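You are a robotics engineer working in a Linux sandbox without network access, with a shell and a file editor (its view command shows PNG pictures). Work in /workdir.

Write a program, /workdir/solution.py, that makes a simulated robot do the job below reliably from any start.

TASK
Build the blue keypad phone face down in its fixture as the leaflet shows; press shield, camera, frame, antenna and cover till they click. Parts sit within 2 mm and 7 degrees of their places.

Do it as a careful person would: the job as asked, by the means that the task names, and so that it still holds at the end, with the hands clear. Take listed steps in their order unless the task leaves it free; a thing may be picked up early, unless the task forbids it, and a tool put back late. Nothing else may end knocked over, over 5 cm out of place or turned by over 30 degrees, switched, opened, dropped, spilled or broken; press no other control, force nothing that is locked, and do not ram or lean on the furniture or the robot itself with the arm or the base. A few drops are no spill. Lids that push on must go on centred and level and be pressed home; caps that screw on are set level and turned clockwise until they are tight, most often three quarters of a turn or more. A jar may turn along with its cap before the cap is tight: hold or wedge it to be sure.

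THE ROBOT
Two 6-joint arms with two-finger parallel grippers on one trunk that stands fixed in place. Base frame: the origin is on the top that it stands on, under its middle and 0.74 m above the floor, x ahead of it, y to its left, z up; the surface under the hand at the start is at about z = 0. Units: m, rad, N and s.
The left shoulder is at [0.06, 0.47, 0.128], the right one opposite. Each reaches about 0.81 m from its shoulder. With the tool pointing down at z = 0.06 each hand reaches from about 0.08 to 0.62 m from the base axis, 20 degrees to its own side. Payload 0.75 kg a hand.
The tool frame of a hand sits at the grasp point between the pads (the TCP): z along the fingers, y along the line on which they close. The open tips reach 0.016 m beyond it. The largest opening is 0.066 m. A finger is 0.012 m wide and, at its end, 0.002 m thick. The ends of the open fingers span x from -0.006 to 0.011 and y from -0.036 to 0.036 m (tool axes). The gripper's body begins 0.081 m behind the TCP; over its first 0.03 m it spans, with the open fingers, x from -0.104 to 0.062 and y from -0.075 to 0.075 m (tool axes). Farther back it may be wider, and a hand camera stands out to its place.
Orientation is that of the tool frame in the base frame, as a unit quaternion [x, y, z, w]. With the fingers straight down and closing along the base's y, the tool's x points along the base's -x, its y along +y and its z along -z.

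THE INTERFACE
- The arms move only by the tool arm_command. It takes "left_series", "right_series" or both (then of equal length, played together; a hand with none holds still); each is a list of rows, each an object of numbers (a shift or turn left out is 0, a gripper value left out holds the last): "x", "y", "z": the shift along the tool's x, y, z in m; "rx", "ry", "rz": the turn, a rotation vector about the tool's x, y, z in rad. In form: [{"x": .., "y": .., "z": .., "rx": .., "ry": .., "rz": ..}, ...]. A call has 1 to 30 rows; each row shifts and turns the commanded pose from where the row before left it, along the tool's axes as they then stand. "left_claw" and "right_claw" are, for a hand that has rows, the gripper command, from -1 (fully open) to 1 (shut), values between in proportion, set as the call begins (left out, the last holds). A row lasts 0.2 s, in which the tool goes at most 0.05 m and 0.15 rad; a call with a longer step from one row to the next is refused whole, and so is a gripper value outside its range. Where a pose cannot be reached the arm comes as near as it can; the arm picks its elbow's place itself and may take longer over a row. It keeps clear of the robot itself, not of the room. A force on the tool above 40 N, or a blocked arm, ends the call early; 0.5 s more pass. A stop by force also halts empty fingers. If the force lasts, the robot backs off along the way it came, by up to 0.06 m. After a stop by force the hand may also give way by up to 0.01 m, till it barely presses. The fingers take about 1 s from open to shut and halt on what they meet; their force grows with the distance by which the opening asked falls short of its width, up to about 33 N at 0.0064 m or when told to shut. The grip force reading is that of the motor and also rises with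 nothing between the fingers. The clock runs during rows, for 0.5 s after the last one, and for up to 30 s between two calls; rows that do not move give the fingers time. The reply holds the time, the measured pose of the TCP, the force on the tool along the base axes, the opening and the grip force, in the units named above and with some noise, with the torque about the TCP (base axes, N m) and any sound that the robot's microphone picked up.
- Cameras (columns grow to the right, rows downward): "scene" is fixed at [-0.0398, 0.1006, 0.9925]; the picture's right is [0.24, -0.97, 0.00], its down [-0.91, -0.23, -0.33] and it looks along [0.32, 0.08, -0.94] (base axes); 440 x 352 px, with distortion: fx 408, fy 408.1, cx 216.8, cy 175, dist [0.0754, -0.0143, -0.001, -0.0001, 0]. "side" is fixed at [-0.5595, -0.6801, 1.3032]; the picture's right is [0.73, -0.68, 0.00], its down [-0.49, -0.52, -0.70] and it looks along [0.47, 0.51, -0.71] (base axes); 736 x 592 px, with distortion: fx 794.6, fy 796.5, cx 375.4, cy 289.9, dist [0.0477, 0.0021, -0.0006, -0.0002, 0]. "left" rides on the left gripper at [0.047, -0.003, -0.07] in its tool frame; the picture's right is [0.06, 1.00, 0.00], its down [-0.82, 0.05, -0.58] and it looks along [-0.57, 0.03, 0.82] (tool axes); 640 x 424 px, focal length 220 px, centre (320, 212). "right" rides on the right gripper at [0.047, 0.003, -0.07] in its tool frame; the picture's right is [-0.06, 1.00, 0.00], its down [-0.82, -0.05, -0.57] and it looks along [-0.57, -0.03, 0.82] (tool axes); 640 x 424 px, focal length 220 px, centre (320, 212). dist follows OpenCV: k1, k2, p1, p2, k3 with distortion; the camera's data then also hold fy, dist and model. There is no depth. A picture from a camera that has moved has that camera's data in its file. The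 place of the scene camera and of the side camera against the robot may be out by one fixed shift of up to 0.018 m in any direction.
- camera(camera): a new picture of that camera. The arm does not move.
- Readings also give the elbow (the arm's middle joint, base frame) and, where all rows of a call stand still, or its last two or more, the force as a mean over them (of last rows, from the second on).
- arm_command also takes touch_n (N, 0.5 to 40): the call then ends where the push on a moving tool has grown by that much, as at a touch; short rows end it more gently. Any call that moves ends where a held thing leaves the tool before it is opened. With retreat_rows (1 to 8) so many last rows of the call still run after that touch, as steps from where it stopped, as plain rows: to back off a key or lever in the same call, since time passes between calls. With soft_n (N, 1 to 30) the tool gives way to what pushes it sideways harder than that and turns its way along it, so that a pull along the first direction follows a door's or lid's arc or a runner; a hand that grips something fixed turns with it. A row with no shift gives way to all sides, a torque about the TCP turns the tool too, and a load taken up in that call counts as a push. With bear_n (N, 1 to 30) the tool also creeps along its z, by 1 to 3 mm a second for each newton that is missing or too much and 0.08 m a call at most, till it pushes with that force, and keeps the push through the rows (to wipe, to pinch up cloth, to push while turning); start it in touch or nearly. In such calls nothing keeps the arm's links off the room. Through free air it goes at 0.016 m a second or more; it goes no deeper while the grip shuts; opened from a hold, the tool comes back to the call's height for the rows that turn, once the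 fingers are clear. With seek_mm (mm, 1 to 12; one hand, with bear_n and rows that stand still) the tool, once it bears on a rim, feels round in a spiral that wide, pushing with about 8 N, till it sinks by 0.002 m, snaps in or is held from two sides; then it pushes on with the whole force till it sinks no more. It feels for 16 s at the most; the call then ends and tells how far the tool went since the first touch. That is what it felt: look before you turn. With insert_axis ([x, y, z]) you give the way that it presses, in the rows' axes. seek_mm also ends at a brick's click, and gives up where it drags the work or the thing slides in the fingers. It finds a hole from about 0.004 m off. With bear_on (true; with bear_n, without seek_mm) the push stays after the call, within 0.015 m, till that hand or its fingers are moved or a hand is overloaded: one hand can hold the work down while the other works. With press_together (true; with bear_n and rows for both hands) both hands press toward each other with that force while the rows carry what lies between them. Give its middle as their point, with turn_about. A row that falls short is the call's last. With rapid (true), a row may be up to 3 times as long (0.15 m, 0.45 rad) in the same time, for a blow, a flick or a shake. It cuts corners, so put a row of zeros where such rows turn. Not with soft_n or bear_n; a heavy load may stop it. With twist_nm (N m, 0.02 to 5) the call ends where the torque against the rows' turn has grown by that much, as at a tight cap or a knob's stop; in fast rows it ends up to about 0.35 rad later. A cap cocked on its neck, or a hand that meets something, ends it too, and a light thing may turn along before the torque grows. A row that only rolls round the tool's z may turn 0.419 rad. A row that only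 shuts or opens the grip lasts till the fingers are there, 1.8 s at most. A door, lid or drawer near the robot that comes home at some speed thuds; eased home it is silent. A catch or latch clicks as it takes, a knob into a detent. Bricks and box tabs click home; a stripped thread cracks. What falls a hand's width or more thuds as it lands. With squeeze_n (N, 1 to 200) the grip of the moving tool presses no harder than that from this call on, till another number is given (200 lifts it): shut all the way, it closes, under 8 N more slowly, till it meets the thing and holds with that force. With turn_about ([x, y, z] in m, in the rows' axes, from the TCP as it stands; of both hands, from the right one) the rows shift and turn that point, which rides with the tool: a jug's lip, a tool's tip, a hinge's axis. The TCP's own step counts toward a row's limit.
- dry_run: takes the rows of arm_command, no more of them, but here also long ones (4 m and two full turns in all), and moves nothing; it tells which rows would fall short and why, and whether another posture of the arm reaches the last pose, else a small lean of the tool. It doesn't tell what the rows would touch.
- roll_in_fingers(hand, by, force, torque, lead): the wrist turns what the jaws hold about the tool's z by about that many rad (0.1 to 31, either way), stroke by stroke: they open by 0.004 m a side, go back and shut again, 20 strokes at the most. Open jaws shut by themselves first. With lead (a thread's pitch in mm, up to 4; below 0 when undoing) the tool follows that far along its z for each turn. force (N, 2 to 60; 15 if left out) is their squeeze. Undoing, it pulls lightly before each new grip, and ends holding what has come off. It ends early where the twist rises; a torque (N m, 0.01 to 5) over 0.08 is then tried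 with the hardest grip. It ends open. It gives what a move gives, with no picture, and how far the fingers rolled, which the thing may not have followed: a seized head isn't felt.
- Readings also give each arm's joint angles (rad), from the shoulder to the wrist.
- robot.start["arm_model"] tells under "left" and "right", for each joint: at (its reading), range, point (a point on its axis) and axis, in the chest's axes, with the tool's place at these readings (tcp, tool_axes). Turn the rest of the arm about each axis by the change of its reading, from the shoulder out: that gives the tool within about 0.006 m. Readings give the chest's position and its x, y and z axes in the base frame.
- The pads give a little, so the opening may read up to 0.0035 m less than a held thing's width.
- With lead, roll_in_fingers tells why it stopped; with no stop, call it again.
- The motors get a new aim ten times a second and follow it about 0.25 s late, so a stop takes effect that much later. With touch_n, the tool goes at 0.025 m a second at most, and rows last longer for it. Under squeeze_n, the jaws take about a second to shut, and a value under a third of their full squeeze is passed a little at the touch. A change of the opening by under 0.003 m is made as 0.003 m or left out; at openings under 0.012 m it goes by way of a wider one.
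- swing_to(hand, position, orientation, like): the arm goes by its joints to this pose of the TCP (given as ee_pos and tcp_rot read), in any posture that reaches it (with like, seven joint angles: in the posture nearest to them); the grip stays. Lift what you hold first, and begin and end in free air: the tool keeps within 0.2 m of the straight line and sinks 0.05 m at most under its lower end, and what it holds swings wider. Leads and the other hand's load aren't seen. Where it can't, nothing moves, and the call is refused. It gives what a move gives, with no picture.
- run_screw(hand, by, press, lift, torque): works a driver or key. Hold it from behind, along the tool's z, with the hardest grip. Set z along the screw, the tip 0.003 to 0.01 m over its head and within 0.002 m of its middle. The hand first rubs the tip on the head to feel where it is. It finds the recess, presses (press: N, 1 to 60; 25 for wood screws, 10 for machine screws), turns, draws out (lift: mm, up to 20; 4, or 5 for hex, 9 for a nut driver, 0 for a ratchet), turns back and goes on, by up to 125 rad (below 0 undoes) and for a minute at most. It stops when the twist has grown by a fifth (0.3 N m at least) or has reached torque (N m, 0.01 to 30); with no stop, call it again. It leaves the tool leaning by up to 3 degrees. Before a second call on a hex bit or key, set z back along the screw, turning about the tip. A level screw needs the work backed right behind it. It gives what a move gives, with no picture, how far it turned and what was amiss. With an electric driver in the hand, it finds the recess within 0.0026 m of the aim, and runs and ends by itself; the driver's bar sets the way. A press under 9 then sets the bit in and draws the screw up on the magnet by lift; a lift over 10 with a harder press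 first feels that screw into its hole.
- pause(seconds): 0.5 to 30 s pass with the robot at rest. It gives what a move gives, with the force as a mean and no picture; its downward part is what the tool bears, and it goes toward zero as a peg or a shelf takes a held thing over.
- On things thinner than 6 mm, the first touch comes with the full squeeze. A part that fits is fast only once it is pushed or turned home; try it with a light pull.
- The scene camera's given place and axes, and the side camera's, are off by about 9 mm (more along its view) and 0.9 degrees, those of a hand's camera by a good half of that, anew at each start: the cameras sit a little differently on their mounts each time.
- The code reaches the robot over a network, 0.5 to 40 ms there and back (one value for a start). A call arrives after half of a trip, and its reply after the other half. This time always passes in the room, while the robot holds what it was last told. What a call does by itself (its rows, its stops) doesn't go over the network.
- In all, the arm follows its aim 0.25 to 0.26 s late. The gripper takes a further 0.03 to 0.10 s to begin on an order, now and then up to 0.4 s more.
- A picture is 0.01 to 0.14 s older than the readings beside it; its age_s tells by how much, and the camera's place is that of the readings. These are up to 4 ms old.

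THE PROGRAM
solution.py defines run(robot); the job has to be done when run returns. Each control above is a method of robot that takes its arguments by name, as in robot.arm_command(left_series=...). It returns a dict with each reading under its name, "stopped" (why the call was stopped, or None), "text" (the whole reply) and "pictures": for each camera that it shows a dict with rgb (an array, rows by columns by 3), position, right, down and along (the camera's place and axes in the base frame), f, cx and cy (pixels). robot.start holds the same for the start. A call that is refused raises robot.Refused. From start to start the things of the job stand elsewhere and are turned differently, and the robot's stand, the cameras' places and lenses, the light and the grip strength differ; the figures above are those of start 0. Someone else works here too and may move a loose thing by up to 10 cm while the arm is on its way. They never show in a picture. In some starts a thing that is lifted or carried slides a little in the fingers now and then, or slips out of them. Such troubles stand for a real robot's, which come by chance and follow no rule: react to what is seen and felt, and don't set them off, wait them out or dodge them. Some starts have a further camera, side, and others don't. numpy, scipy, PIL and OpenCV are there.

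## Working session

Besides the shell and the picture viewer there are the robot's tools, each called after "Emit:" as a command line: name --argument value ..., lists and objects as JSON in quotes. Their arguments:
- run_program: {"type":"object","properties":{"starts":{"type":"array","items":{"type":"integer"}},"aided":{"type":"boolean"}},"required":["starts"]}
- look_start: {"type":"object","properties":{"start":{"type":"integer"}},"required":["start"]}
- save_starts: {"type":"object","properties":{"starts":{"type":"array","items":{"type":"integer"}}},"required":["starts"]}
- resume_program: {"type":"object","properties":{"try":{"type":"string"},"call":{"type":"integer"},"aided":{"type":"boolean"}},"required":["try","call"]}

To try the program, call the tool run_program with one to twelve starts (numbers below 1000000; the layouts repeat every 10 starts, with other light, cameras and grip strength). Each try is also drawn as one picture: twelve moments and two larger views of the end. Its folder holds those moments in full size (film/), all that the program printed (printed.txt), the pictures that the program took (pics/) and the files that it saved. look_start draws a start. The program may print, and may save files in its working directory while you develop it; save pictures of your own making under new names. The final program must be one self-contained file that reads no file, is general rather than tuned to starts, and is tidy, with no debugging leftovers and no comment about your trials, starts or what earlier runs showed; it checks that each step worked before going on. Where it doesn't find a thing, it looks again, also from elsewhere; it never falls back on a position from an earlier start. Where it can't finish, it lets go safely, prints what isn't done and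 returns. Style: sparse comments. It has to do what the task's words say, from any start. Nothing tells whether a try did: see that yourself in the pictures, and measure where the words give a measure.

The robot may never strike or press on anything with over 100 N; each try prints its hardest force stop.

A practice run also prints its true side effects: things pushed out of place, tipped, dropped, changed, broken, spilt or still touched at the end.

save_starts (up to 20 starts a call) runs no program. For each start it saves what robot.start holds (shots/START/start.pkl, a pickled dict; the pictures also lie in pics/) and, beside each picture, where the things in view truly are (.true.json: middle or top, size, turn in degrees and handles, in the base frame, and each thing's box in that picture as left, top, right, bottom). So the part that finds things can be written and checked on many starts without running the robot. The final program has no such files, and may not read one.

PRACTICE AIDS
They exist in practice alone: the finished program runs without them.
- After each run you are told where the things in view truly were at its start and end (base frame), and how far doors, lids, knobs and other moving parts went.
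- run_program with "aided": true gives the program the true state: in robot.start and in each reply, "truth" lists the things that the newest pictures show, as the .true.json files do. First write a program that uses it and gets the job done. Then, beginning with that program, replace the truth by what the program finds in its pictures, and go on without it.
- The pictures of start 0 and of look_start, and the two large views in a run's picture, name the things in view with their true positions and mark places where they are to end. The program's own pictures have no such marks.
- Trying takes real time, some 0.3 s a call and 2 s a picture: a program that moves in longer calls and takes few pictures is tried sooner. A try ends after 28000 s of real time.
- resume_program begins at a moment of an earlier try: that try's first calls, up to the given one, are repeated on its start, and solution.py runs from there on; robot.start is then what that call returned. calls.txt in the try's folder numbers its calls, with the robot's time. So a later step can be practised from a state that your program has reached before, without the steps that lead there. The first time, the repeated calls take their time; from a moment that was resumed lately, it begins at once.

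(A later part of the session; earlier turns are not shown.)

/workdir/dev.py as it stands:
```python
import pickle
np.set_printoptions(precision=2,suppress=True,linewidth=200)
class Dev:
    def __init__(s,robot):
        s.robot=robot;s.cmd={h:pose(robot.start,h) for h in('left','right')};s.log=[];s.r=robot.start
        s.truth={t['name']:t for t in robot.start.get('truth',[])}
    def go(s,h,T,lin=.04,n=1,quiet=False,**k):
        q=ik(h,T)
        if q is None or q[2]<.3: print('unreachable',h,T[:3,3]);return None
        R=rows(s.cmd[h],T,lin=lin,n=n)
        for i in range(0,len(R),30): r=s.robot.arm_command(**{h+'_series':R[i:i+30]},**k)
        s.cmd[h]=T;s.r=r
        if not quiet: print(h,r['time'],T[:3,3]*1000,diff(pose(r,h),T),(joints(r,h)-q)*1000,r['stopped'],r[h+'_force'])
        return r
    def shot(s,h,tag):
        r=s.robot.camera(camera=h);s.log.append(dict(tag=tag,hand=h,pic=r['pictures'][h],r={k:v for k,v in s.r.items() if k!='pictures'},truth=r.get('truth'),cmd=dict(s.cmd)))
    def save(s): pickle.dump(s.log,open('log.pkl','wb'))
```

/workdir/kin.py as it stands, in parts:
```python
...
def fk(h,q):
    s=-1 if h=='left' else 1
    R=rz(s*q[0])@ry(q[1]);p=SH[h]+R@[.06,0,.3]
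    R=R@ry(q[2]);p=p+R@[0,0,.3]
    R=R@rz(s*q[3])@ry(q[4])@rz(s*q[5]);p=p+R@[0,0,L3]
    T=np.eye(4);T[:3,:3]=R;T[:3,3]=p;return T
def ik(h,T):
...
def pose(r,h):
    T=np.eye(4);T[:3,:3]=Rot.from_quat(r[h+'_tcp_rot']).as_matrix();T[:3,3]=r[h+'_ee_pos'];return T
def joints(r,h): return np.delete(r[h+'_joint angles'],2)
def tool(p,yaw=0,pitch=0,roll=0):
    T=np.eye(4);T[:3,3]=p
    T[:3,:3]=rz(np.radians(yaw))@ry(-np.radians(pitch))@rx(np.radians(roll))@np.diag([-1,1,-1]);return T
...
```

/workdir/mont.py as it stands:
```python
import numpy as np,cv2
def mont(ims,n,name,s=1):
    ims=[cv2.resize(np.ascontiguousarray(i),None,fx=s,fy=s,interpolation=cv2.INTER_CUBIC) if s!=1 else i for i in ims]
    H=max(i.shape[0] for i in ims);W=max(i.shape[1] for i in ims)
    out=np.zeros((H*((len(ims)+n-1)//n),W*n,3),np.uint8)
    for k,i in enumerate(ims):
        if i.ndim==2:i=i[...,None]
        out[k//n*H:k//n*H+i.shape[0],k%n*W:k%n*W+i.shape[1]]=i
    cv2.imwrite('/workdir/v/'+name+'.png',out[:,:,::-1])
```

View /workdir/v/a.png

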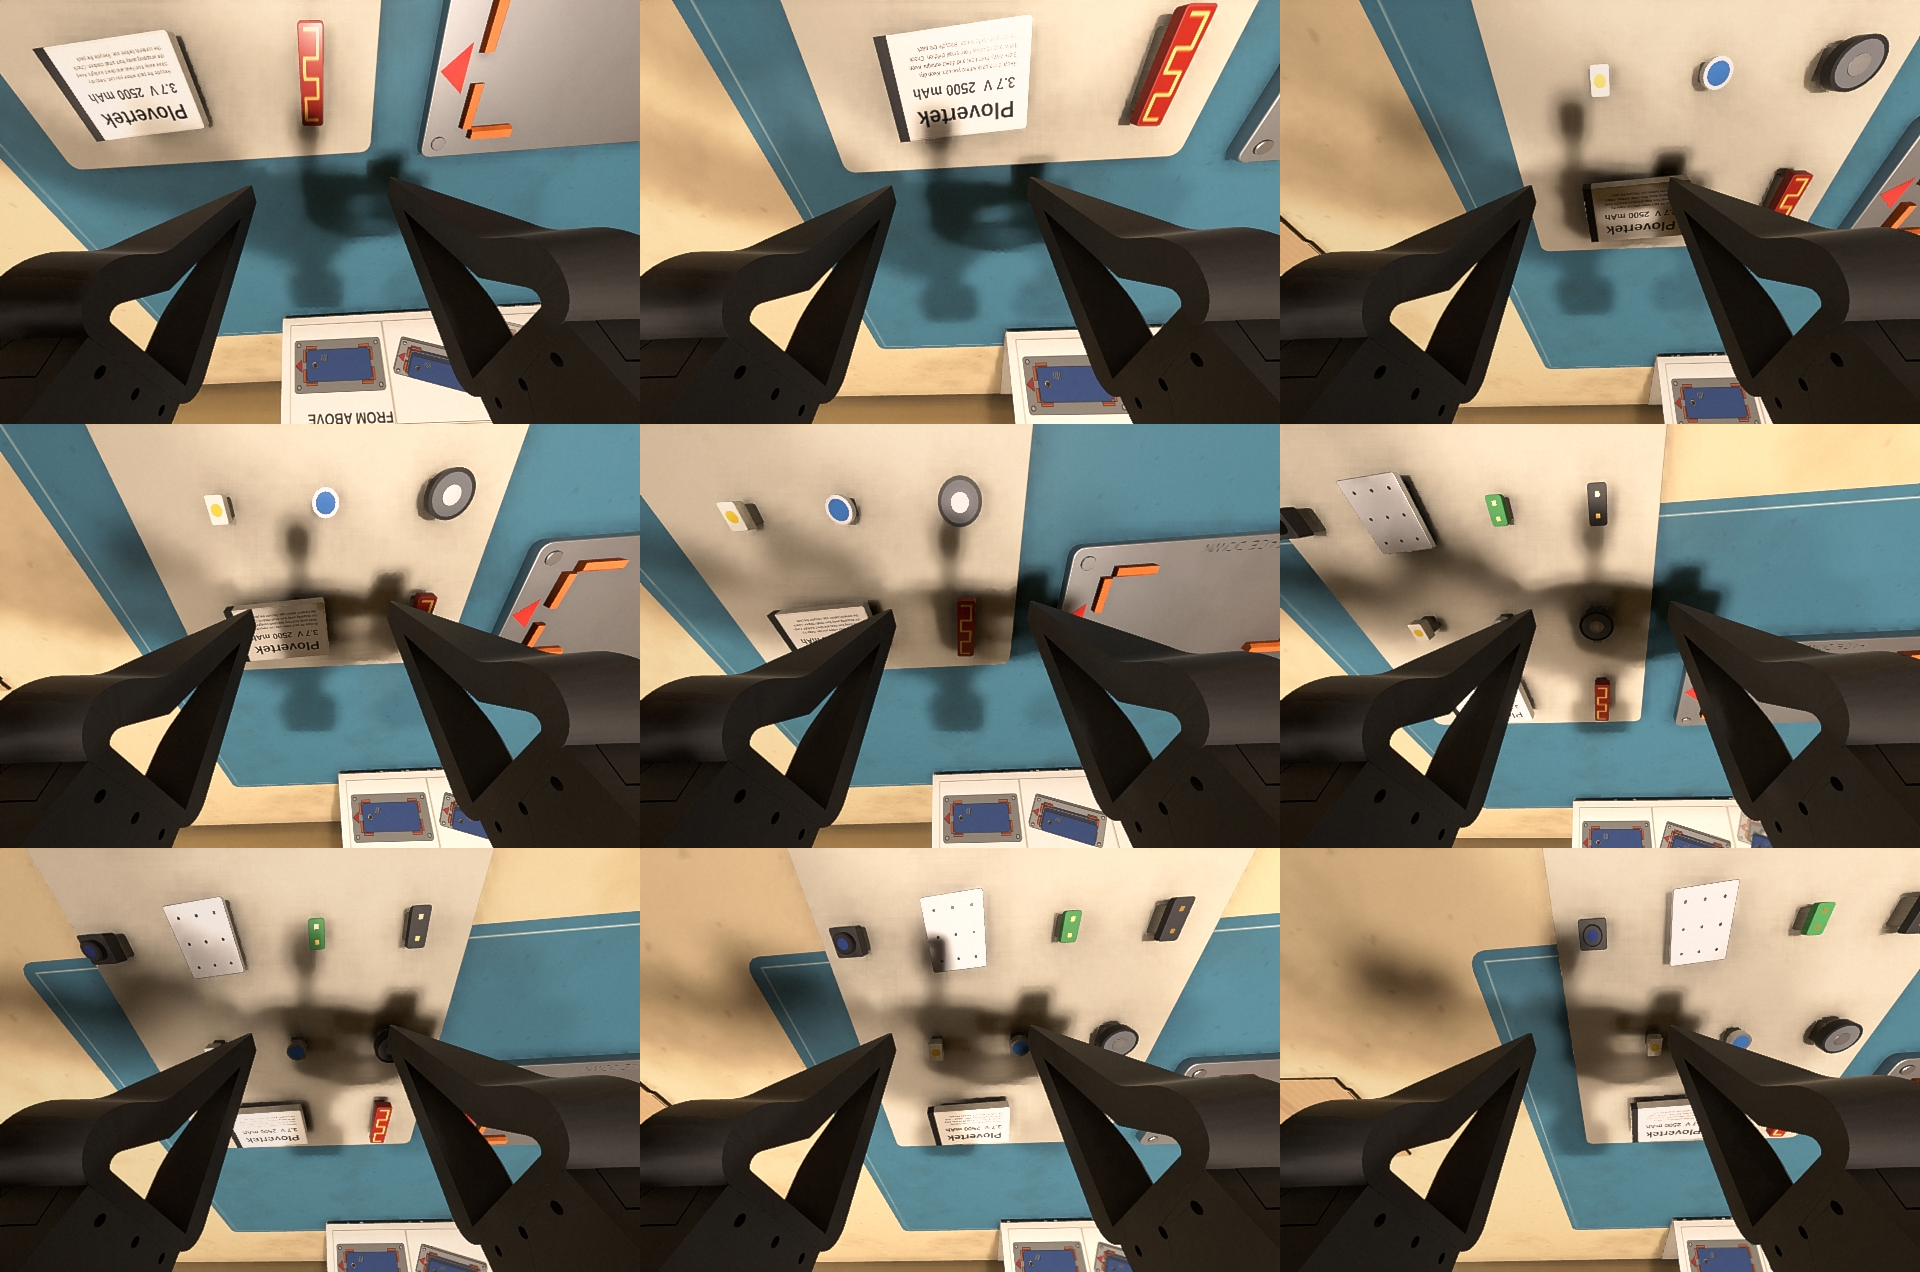

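View /workdir/v/b.png

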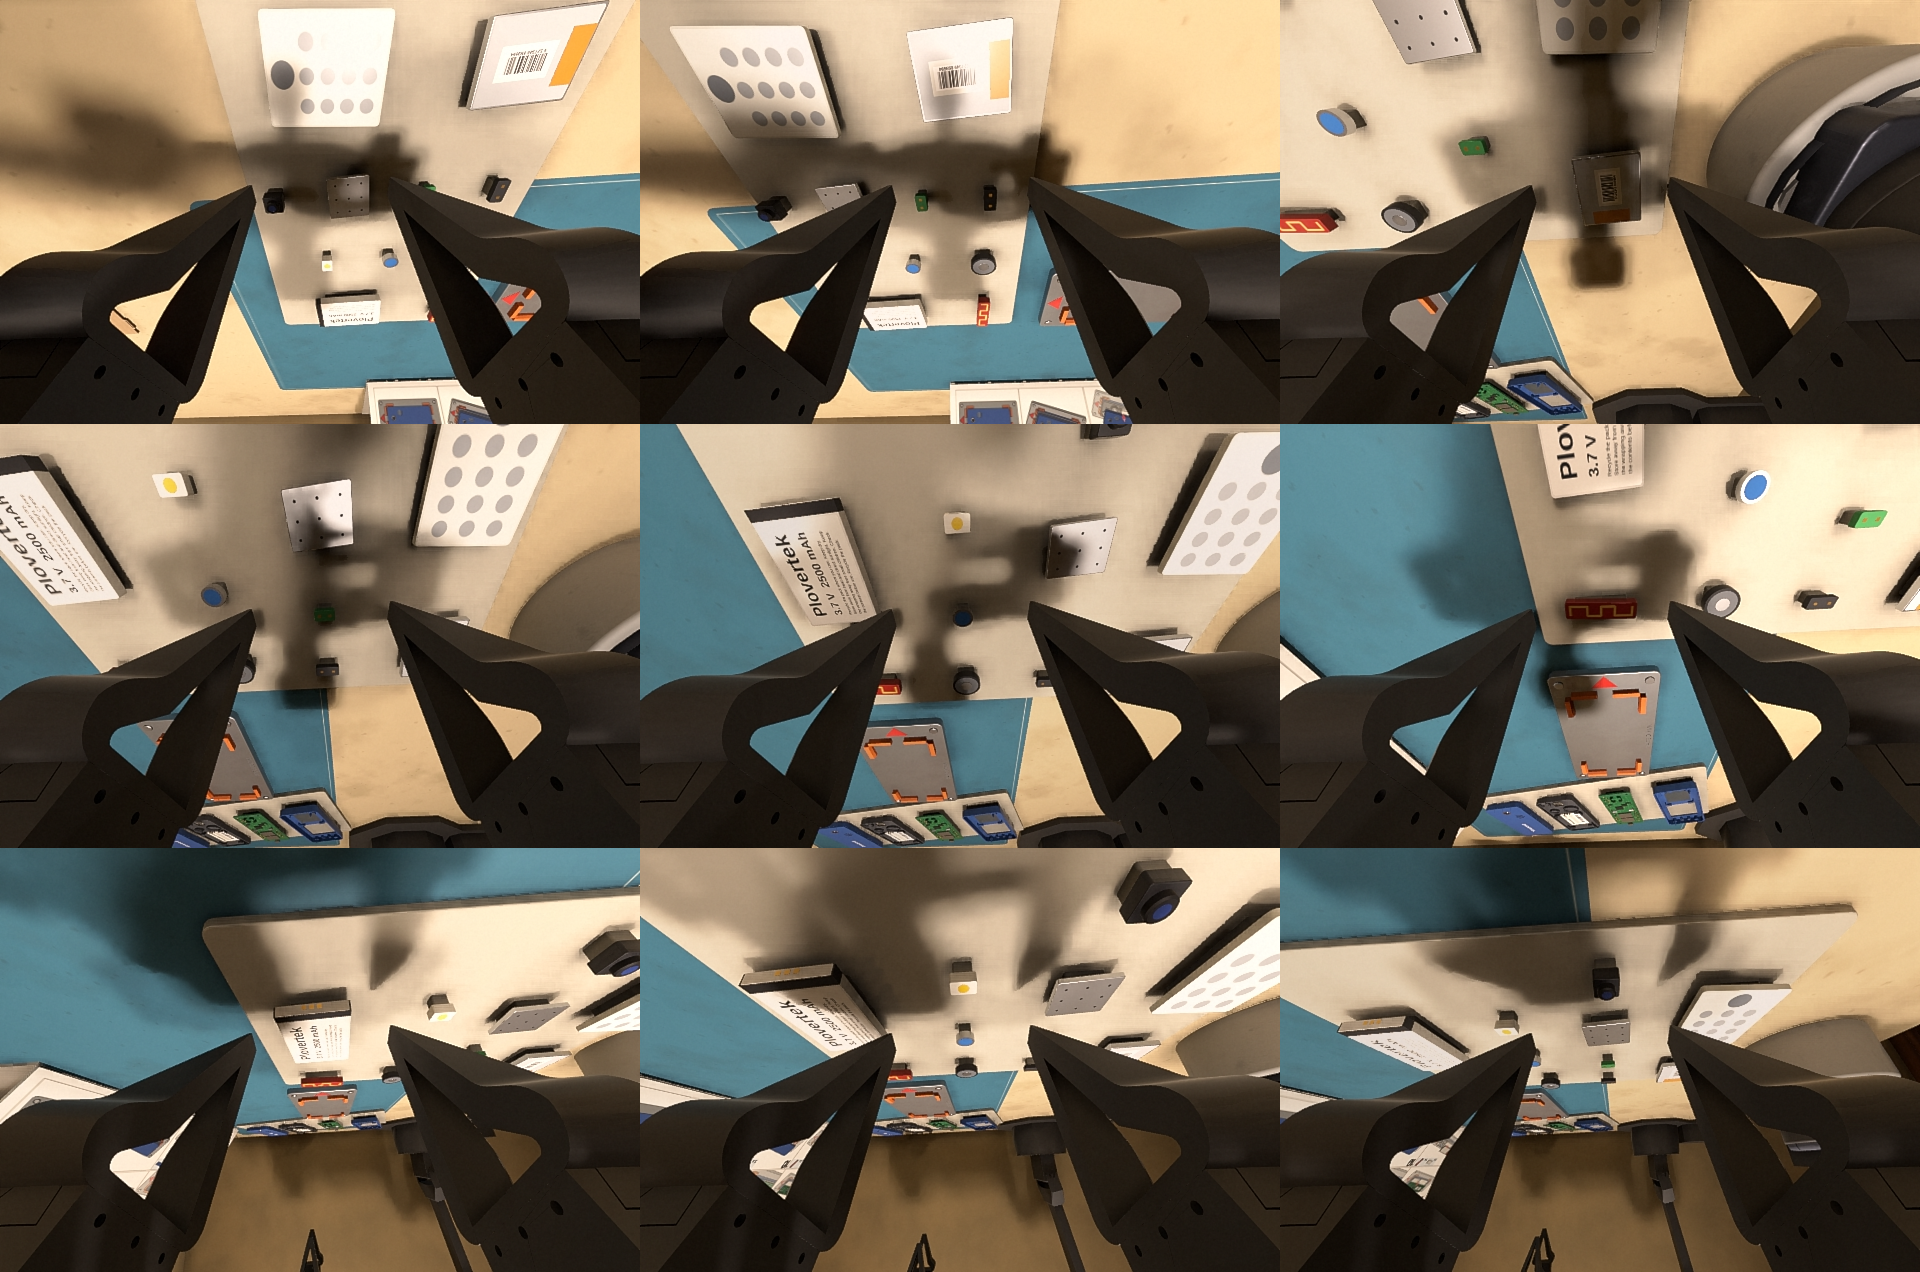

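View /workdir/v/c.png

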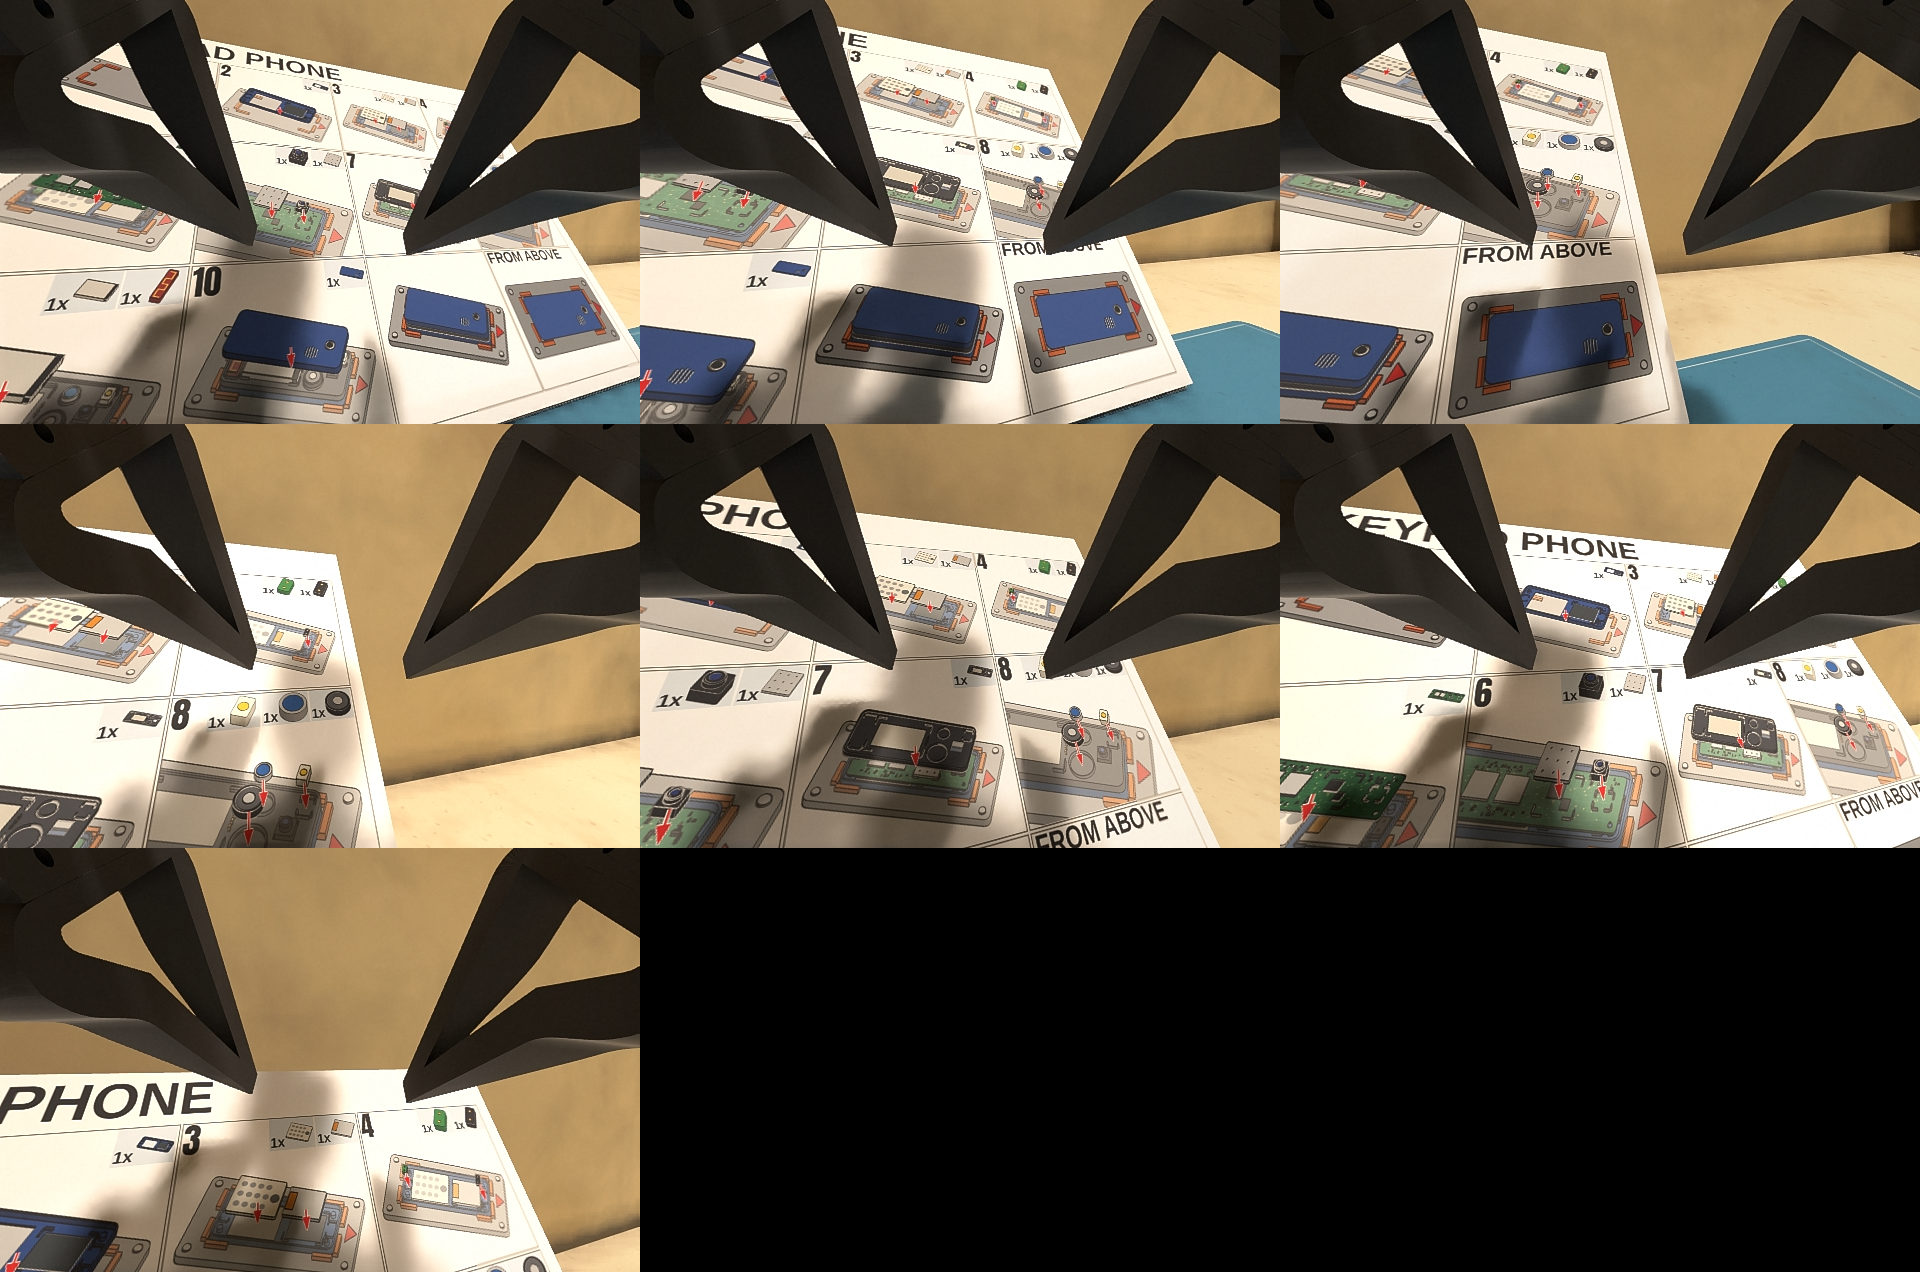

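```bash
cd /workdir; python3 -c "
import pickle
from mont import *
L=pickle.load(open('runs/003_start0/log.pkl','rb'))
mont([L[i]['pic']['rgb'][:200,130:510] for i in (28,25,22,19)],2,'a',2.5)
mont([L[i]['pic']['rgb'][:300,170:470] for i in (30,31,33,34,36,37,39,43)],4,'b',1.65)
"
```

```text
(no output)
```

View /workdir/v/a.png

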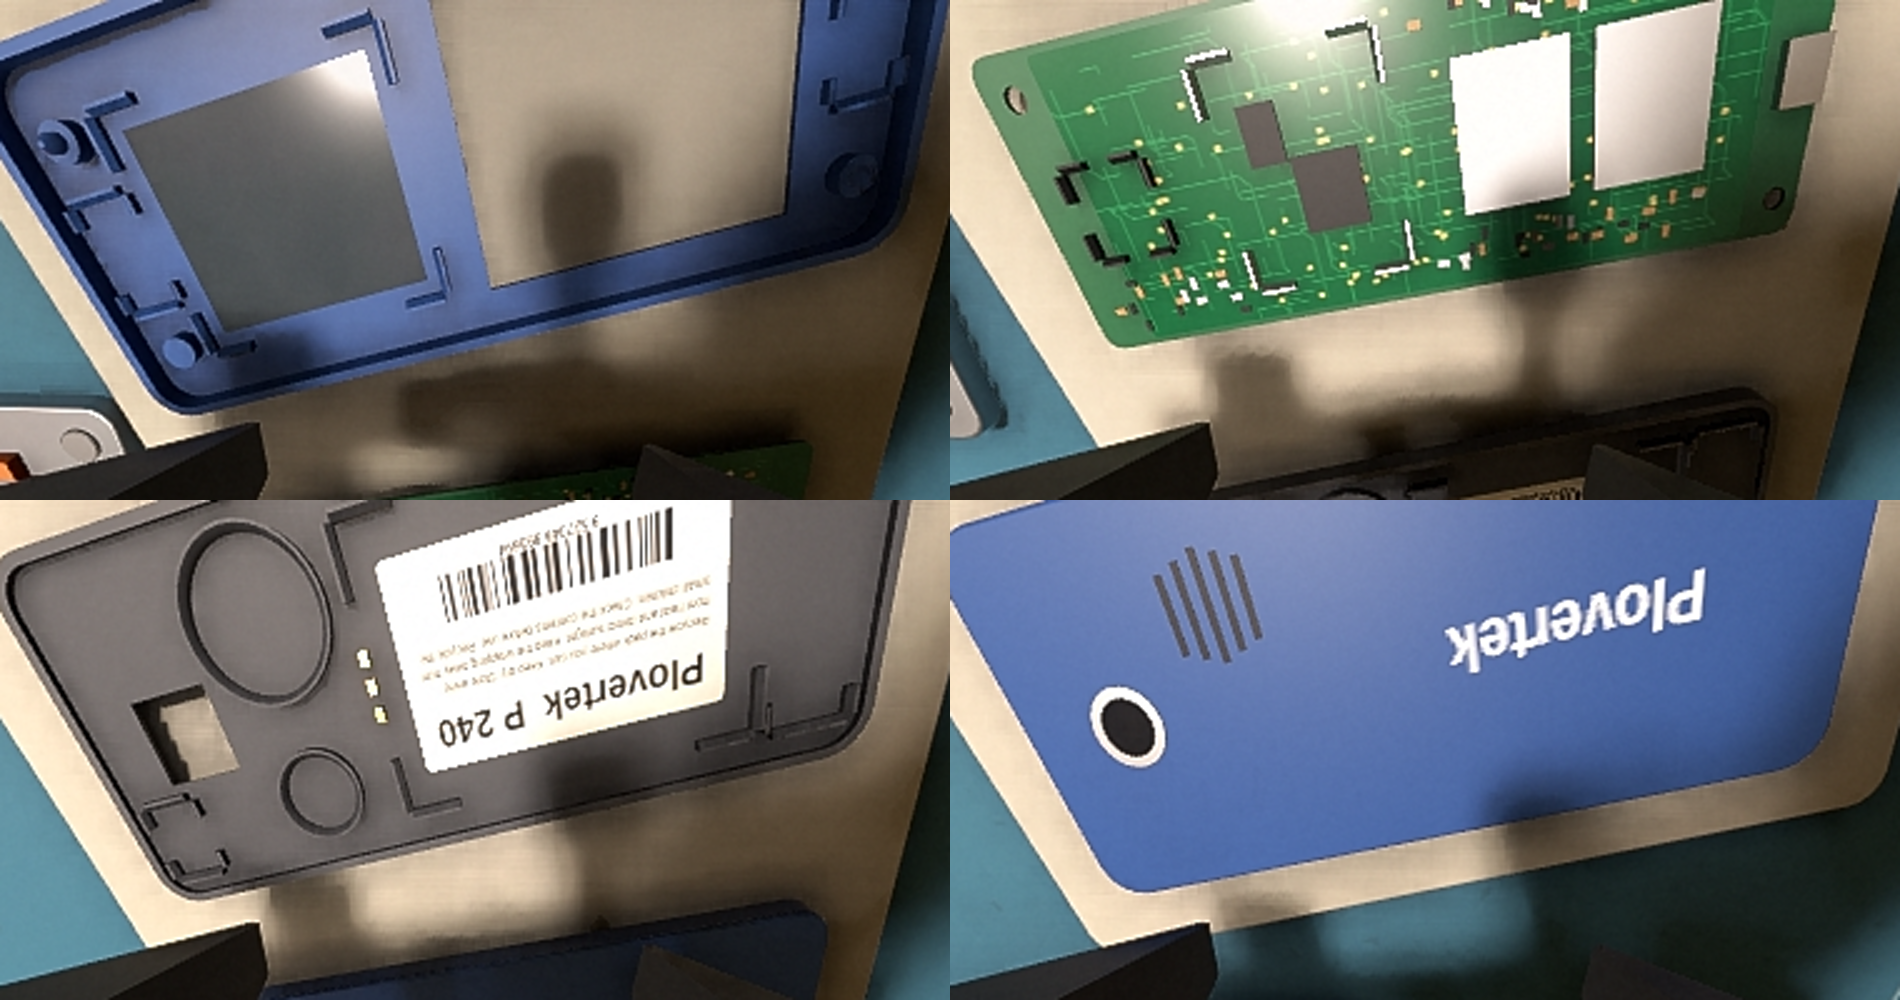

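View /workdir/v/b.png

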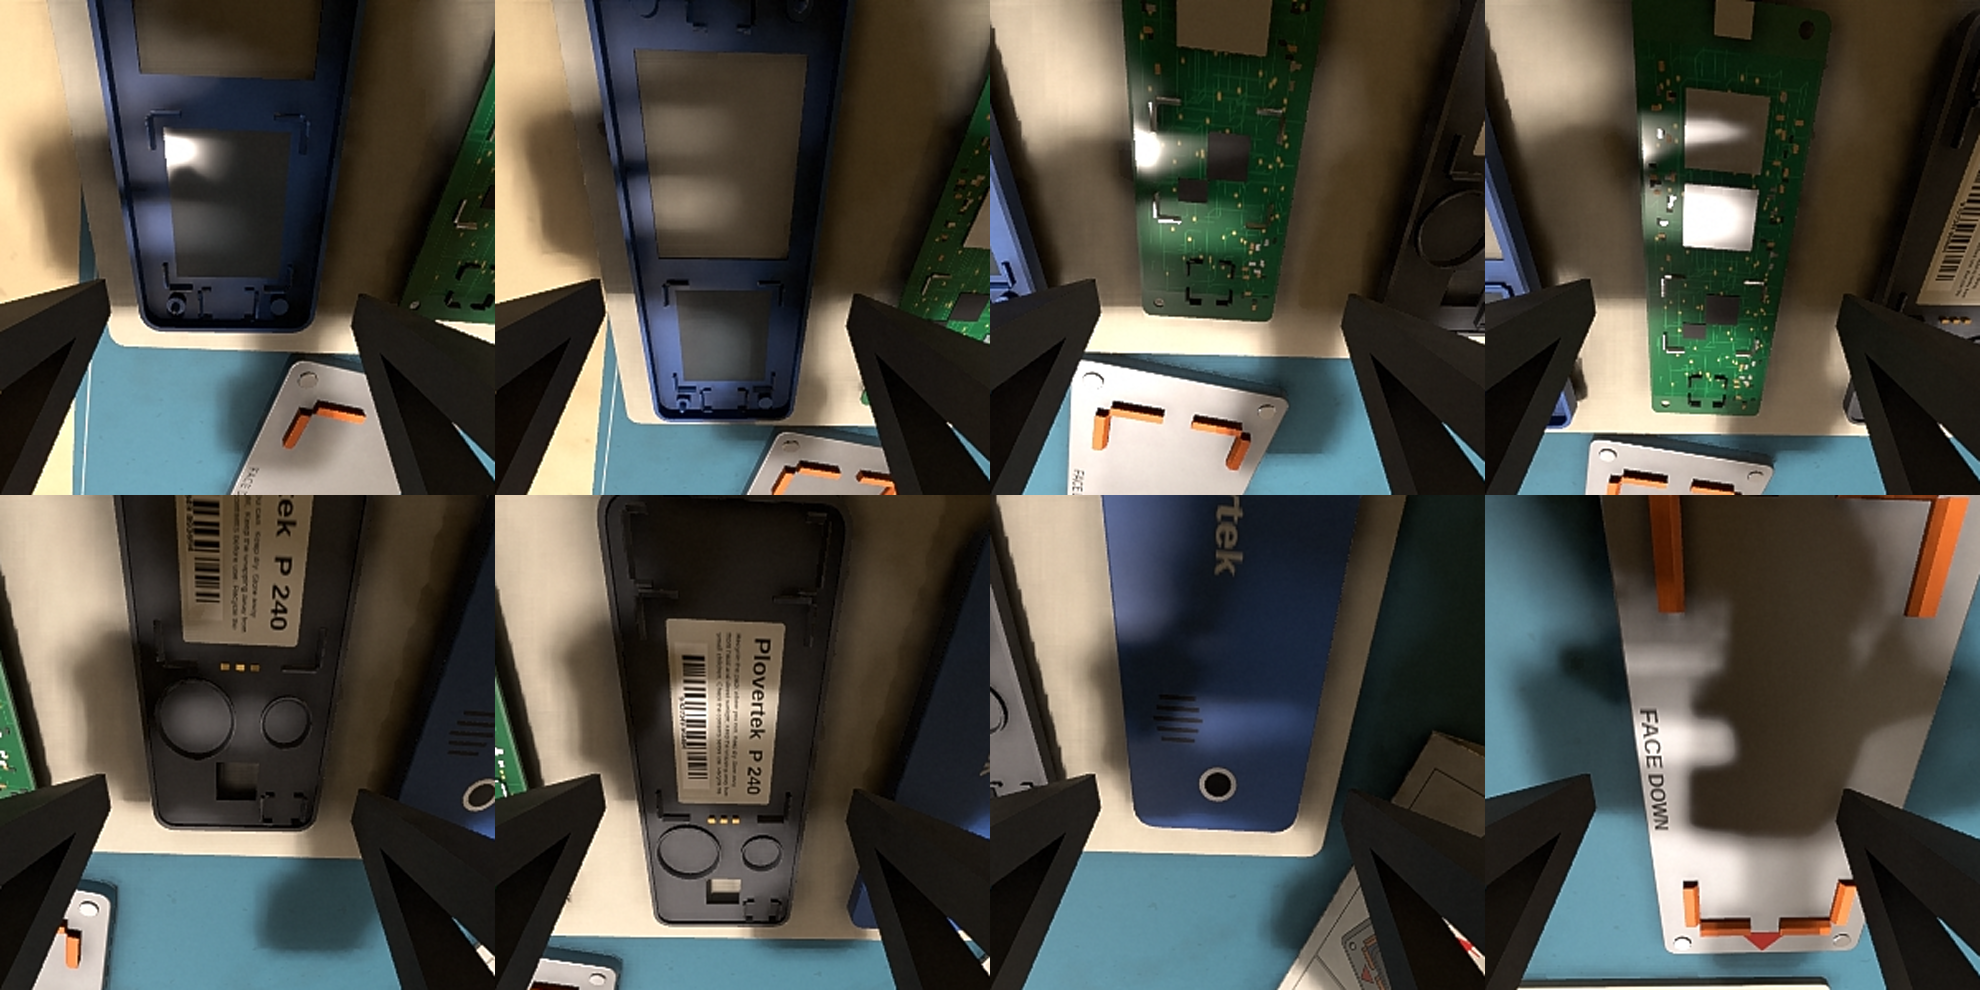

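```bash
cd /workdir; cat > e2.py <<'E'
def run(robot):
    d=Dev(robot)
    d.go('left',tool([.33,.12,.16],-90,0));d.go('right',tool([.3,-.1,.15],0,0))
    for c in(-1,-.5,0,.5,.7,.8,.9,1,-1):
        r=robot.arm_command(left_series=[{}]*5,right_series=[{}]*5,left_claw=c,right_claw=c);d.r=r
        print(c,r['time'],r['left_gripper_width'],r['right_gripper_width'],r['left_gripper_force'])
        d.shot('left',f'open{c}')
        if c in(-1,0,1):d.shot('right',f'open{c}')
    d.go('right',tool([.33,-.02,.13],90,55))
    d.go('right',tool([.33,.03,.14],90,55));d.shot('right','finger')
    d.go('left',tool([.33,.12,.16],0,0));d.shot('right','finger')
    d.go('left',tool([.33,.09,.13],-90,0,0));d.shot('right','finger')
    d.go('left',tool([.33,.09,.13],0,0,-35));d.shot('right','finger')
    d.go('left',tool([.33,.15,.13],0,0,0))
    d.go('right',tool([.3,-.1,.15],0,0))
    T0=tool([.298,.35,.06],-79,0);d.go('left',tool([.298,.35,.13],-79,0));d.go('left',T0)
    q0=ik('left',T0);trace=[]
    for j in range(6):
        for k,dq in enumerate([10,20,25,30,31,32,33,35,25,15,5,-5,-15,-25,-30,-31,-32,-33,-35,0]):
            q=q0.copy();q[j]+=dq/1000*(1.5 if j>2 else 1)-(.01 if j==1 else 0)*0
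            r=d.go('left',fk('left',q),quiet=True)
            trace.append((j,q,{k:v for k,v in r.items() if k!='pictures'}))
            print(j,dq,r['time'],(joints(r,'left')-q0)*1000,(ik('left',pose(r,'left'))-q0)*1000,r['left_force'])
            if k in(2,7,11,14,18): d.shot('left',f'j{j}_{dq}')
    pickle.dump(trace,open('trace.pkl','wb'))
    d.save()
E
cat kin.py dev.py e2.py > solution.py
```

```text
(no output)
```

Emit:
run_program --starts '[0]' --aided true

```text
start 0: the program ran to its end; ended at 133 s after 187 calls; force stops 0; side effects: none; picture: runs/004_start0/film.png
truly, at the start (base frame, m): front shell middle [0.216, 0.339, 0.018], turned -75.0 degrees; green main board middle [0.298, 0.358, 0.015], turned -79.0 degrees; display module middle [0.109, 0.008, 0.015], turned -88.0 degrees; key sheet middle [0.108, -0.084, 0.016], turned -94.0 degrees; earpiece middle [0.178, 0.021, 0.015], turned -91.0 degrees; microphone middle [0.177, -0.023, 0.015], turned -91.0 degrees; ringer speaker middle [0.238, 0.016, 0.016], turned -91.0 degrees; vibration motor middle [0.237, -0.04, 0.016], turned -91.0 degrees; torch lamp middle [0.236, -0.09, 0.016], turned -91.0 degrees; white battery middle [0.306, -0.073, 0.016], turned -88.0 degrees; shield can middle [0.176, -0.073, 0.015], turned -87.0 degrees; camera module middle [0.175, -0.121, 0.018], turned -91.0 degrees; inner frame middle [0.38, 0.377, 0.011], turned -76.0 degrees; antenna block middle [0.308, 0.015, 0.016], turned -94.0 degrees; back cover middle [0.462, 0.396, 0.011], turned -78.0 degrees; parts board middle [0.211, -0.045, 0.007], turned -91.0 degrees
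truly, at the end (base frame, m): front shell middle [0.216, 0.339, 0.018], turned -75.0 degrees; green main board middle [0.298, 0.358, 0.015], turned -79.0 degrees; display module middle [0.109, 0.008, 0.015], turned -88.0 degrees; key sheet middle [0.108, -0.084, 0.016], turned -94.0 degrees; earpiece middle [0.178, 0.021, 0.015], turned -91.0 degrees; microphone middle [0.177, -0.023, 0.015], turned -91.0 degrees; ringer speaker middle [0.238, 0.016, 0.016], turned -91.0 degrees; vibration motor middle [0.237, -0.04, 0.016], turned -91.0 degrees; torch lamp middle [0.236, -0.09, 0.016], turned -91.0 degrees; white battery middle [0.306, -0.073, 0.016], turned -88.0 degrees; shield can middle [0.176, -0.073, 0.015], turned -87.0 degrees; camera module middle [0.175, -0.121, 0.018], turned -91.0 degrees; inner frame middle [0.38, 0.377, 0.011], turned -76.0 degrees; antenna block middle [0.308, 0.015, 0.016], turned -94.0 degrees; back cover middle [0.462, 0.396, 0.011], turned -78.0 degrees; parts board middle [0.339, 0.368, 0.007], turned -77.0 degrees
 117.5 [  1.     1.72  -4.83  -9.   -44.48   3.81] [ -1.58  -0.1   -2.6   -6.81 -45.71   1.8 ] [-0.6, 0.4, -1.3]
4 0 118.2 [ -1.     1.72  -4.83 -10.    -0.48   2.81] [-0.54  0.34 -2.39 -9.03 -1.66  2.47] [0.6, -1.1, -0.9]
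5 10 119.0 [ -1.     1.72  -4.83 -10.     9.52  10.81] [-0.5   0.34 -2.38 -8.74  6.61 12.3 ] [0.4, -0.8, -0.8]
5 20 119.8 [ -1.     1.72  -4.83 -10.     2.52  28.81] [-0.53  0.78 -2.86 -9.59  0.43 28.41] [2.6, -1.8, -0.4]
5 25 120.6 [ -1.     1.72  -4.83 -10.    -0.48  30.81] [  1.63   0.44  -2.48 -11.51  -1.95  34.49] [2.5, -1.5, -0.2]
5 30 121.3 [ -1.     1.72  -4.83 -10.     2.52  35.81] [ 0.32  0.1  -2.13 -9.6   0.41 37.69] [0.0, -1.0, 0.1]
5 31 122.0 [ -1.     1.72  -4.83 -10.     6.52  38.81] [  0.1    0.24  -2.68 -10.56   4.75  40.82] [1.1, 0.0, -1.1]
5 32 122.8 [ -1.     1.72  -4.83 -10.     2.52  45.81] [-0.68 -0.51 -1.87 -9.6   0.79 46.68] [3.0, -0.8, -1.0]
5 33 123.5 [ -1.     1.72  -4.83 -10.     1.52  45.81] [-1.32  1.14 -3.26 -9.12 -1.43 45.77] [0.1, -1.1, -1.0]
5 35 124.2 [ -1.     1.72  -4.83 -10.     2.52  45.81] [-1.02  0.96 -3.07 -9.6   0.52 46.35] [1.1, -0.8, 0.2]
5 25 125.0 [ -1.     1.72  -4.83 -10.     4.52  45.81] [-1.52 -1.21 -1.11 -9.6   0.73 45.85] [0.3, -1.2, -0.2]
5 15 125.7 [ -1.    -0.28  -4.83 -14.     2.52  42.81] [ -1.44  -1.17  -1.12 -14.4   -0.12  41.51] [1.1, 0.2, -0.5]
5 5 126.4 [-1.   -0.28 -4.83 -7.    2.52 12.81] [ 0.52  0.1  -2.54 -7.18  1.17 15.25] [0.5, -0.1, 0.5]
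5 -5 127.1 [ -1.    -0.28  -4.83 -12.     1.52   5.81] [ -0.25  -0.5   -2.27 -11.43  -1.35   6.95] [2.0, 0.3, 0.4]
5 -15 127.9 [ -1.    -0.28  -4.83 -12.     2.52  -8.19] [  0.24  -0.31  -2.48 -11.94   0.55  -6.35] [0.0, 0.9, -0.6]
5 -25 128.6 [ -1.    -0.28  -4.83 -12.     4.52 -22.19] [ -0.53  -0.58  -1.79 -10.1    2.47 -21.  ] [0.1, 0.3, 0.5]
5 -30 129.3 [ -1.    -0.28  -4.83 -12.     6.52 -32.19] [ -0.34  -0.51  -1.86 -10.66   4.38 -30.47] [0.2, 0.8, 0.5]
5 -31 130.0 [ -1.    -0.28  -4.83 -12.     9.52 -34.19] [ -1.74   0.09  -3.32  -9.44   9.57 -35.41] [-1.7, 0.5, -0.2]
5 -32 130.8 [ -1.    -0.28  -4.83 -12.     2.52 -41.19] [ -1.71   0.4   -3.26 -10.1    2.87 -43.45] [1.3, -1.1, 0.0]
5 -33 131.5 [ -1.    -0.28  -4.83 -12.     2.52 -41.19] [ -1.71   0.4   -3.26 -10.1    2.87 -43.45] [0.5, -0.5, 0.1]
5 -35 132.2 [ -1.    -0.28  -4.83 -12.     2.52 -41.19] [ -1.71   0.4   -3.26 -10.1    2.87 -43.45] [0.1, -0.6, -0.2]
5 0 132.9 [ -1.    -0.28  -4.83 -12.     6.52  -3.19] [ -1.71  -0.9   -1.85 -10.09   2.91  -3.74] [-0.6, 1.1, -0.1]
```

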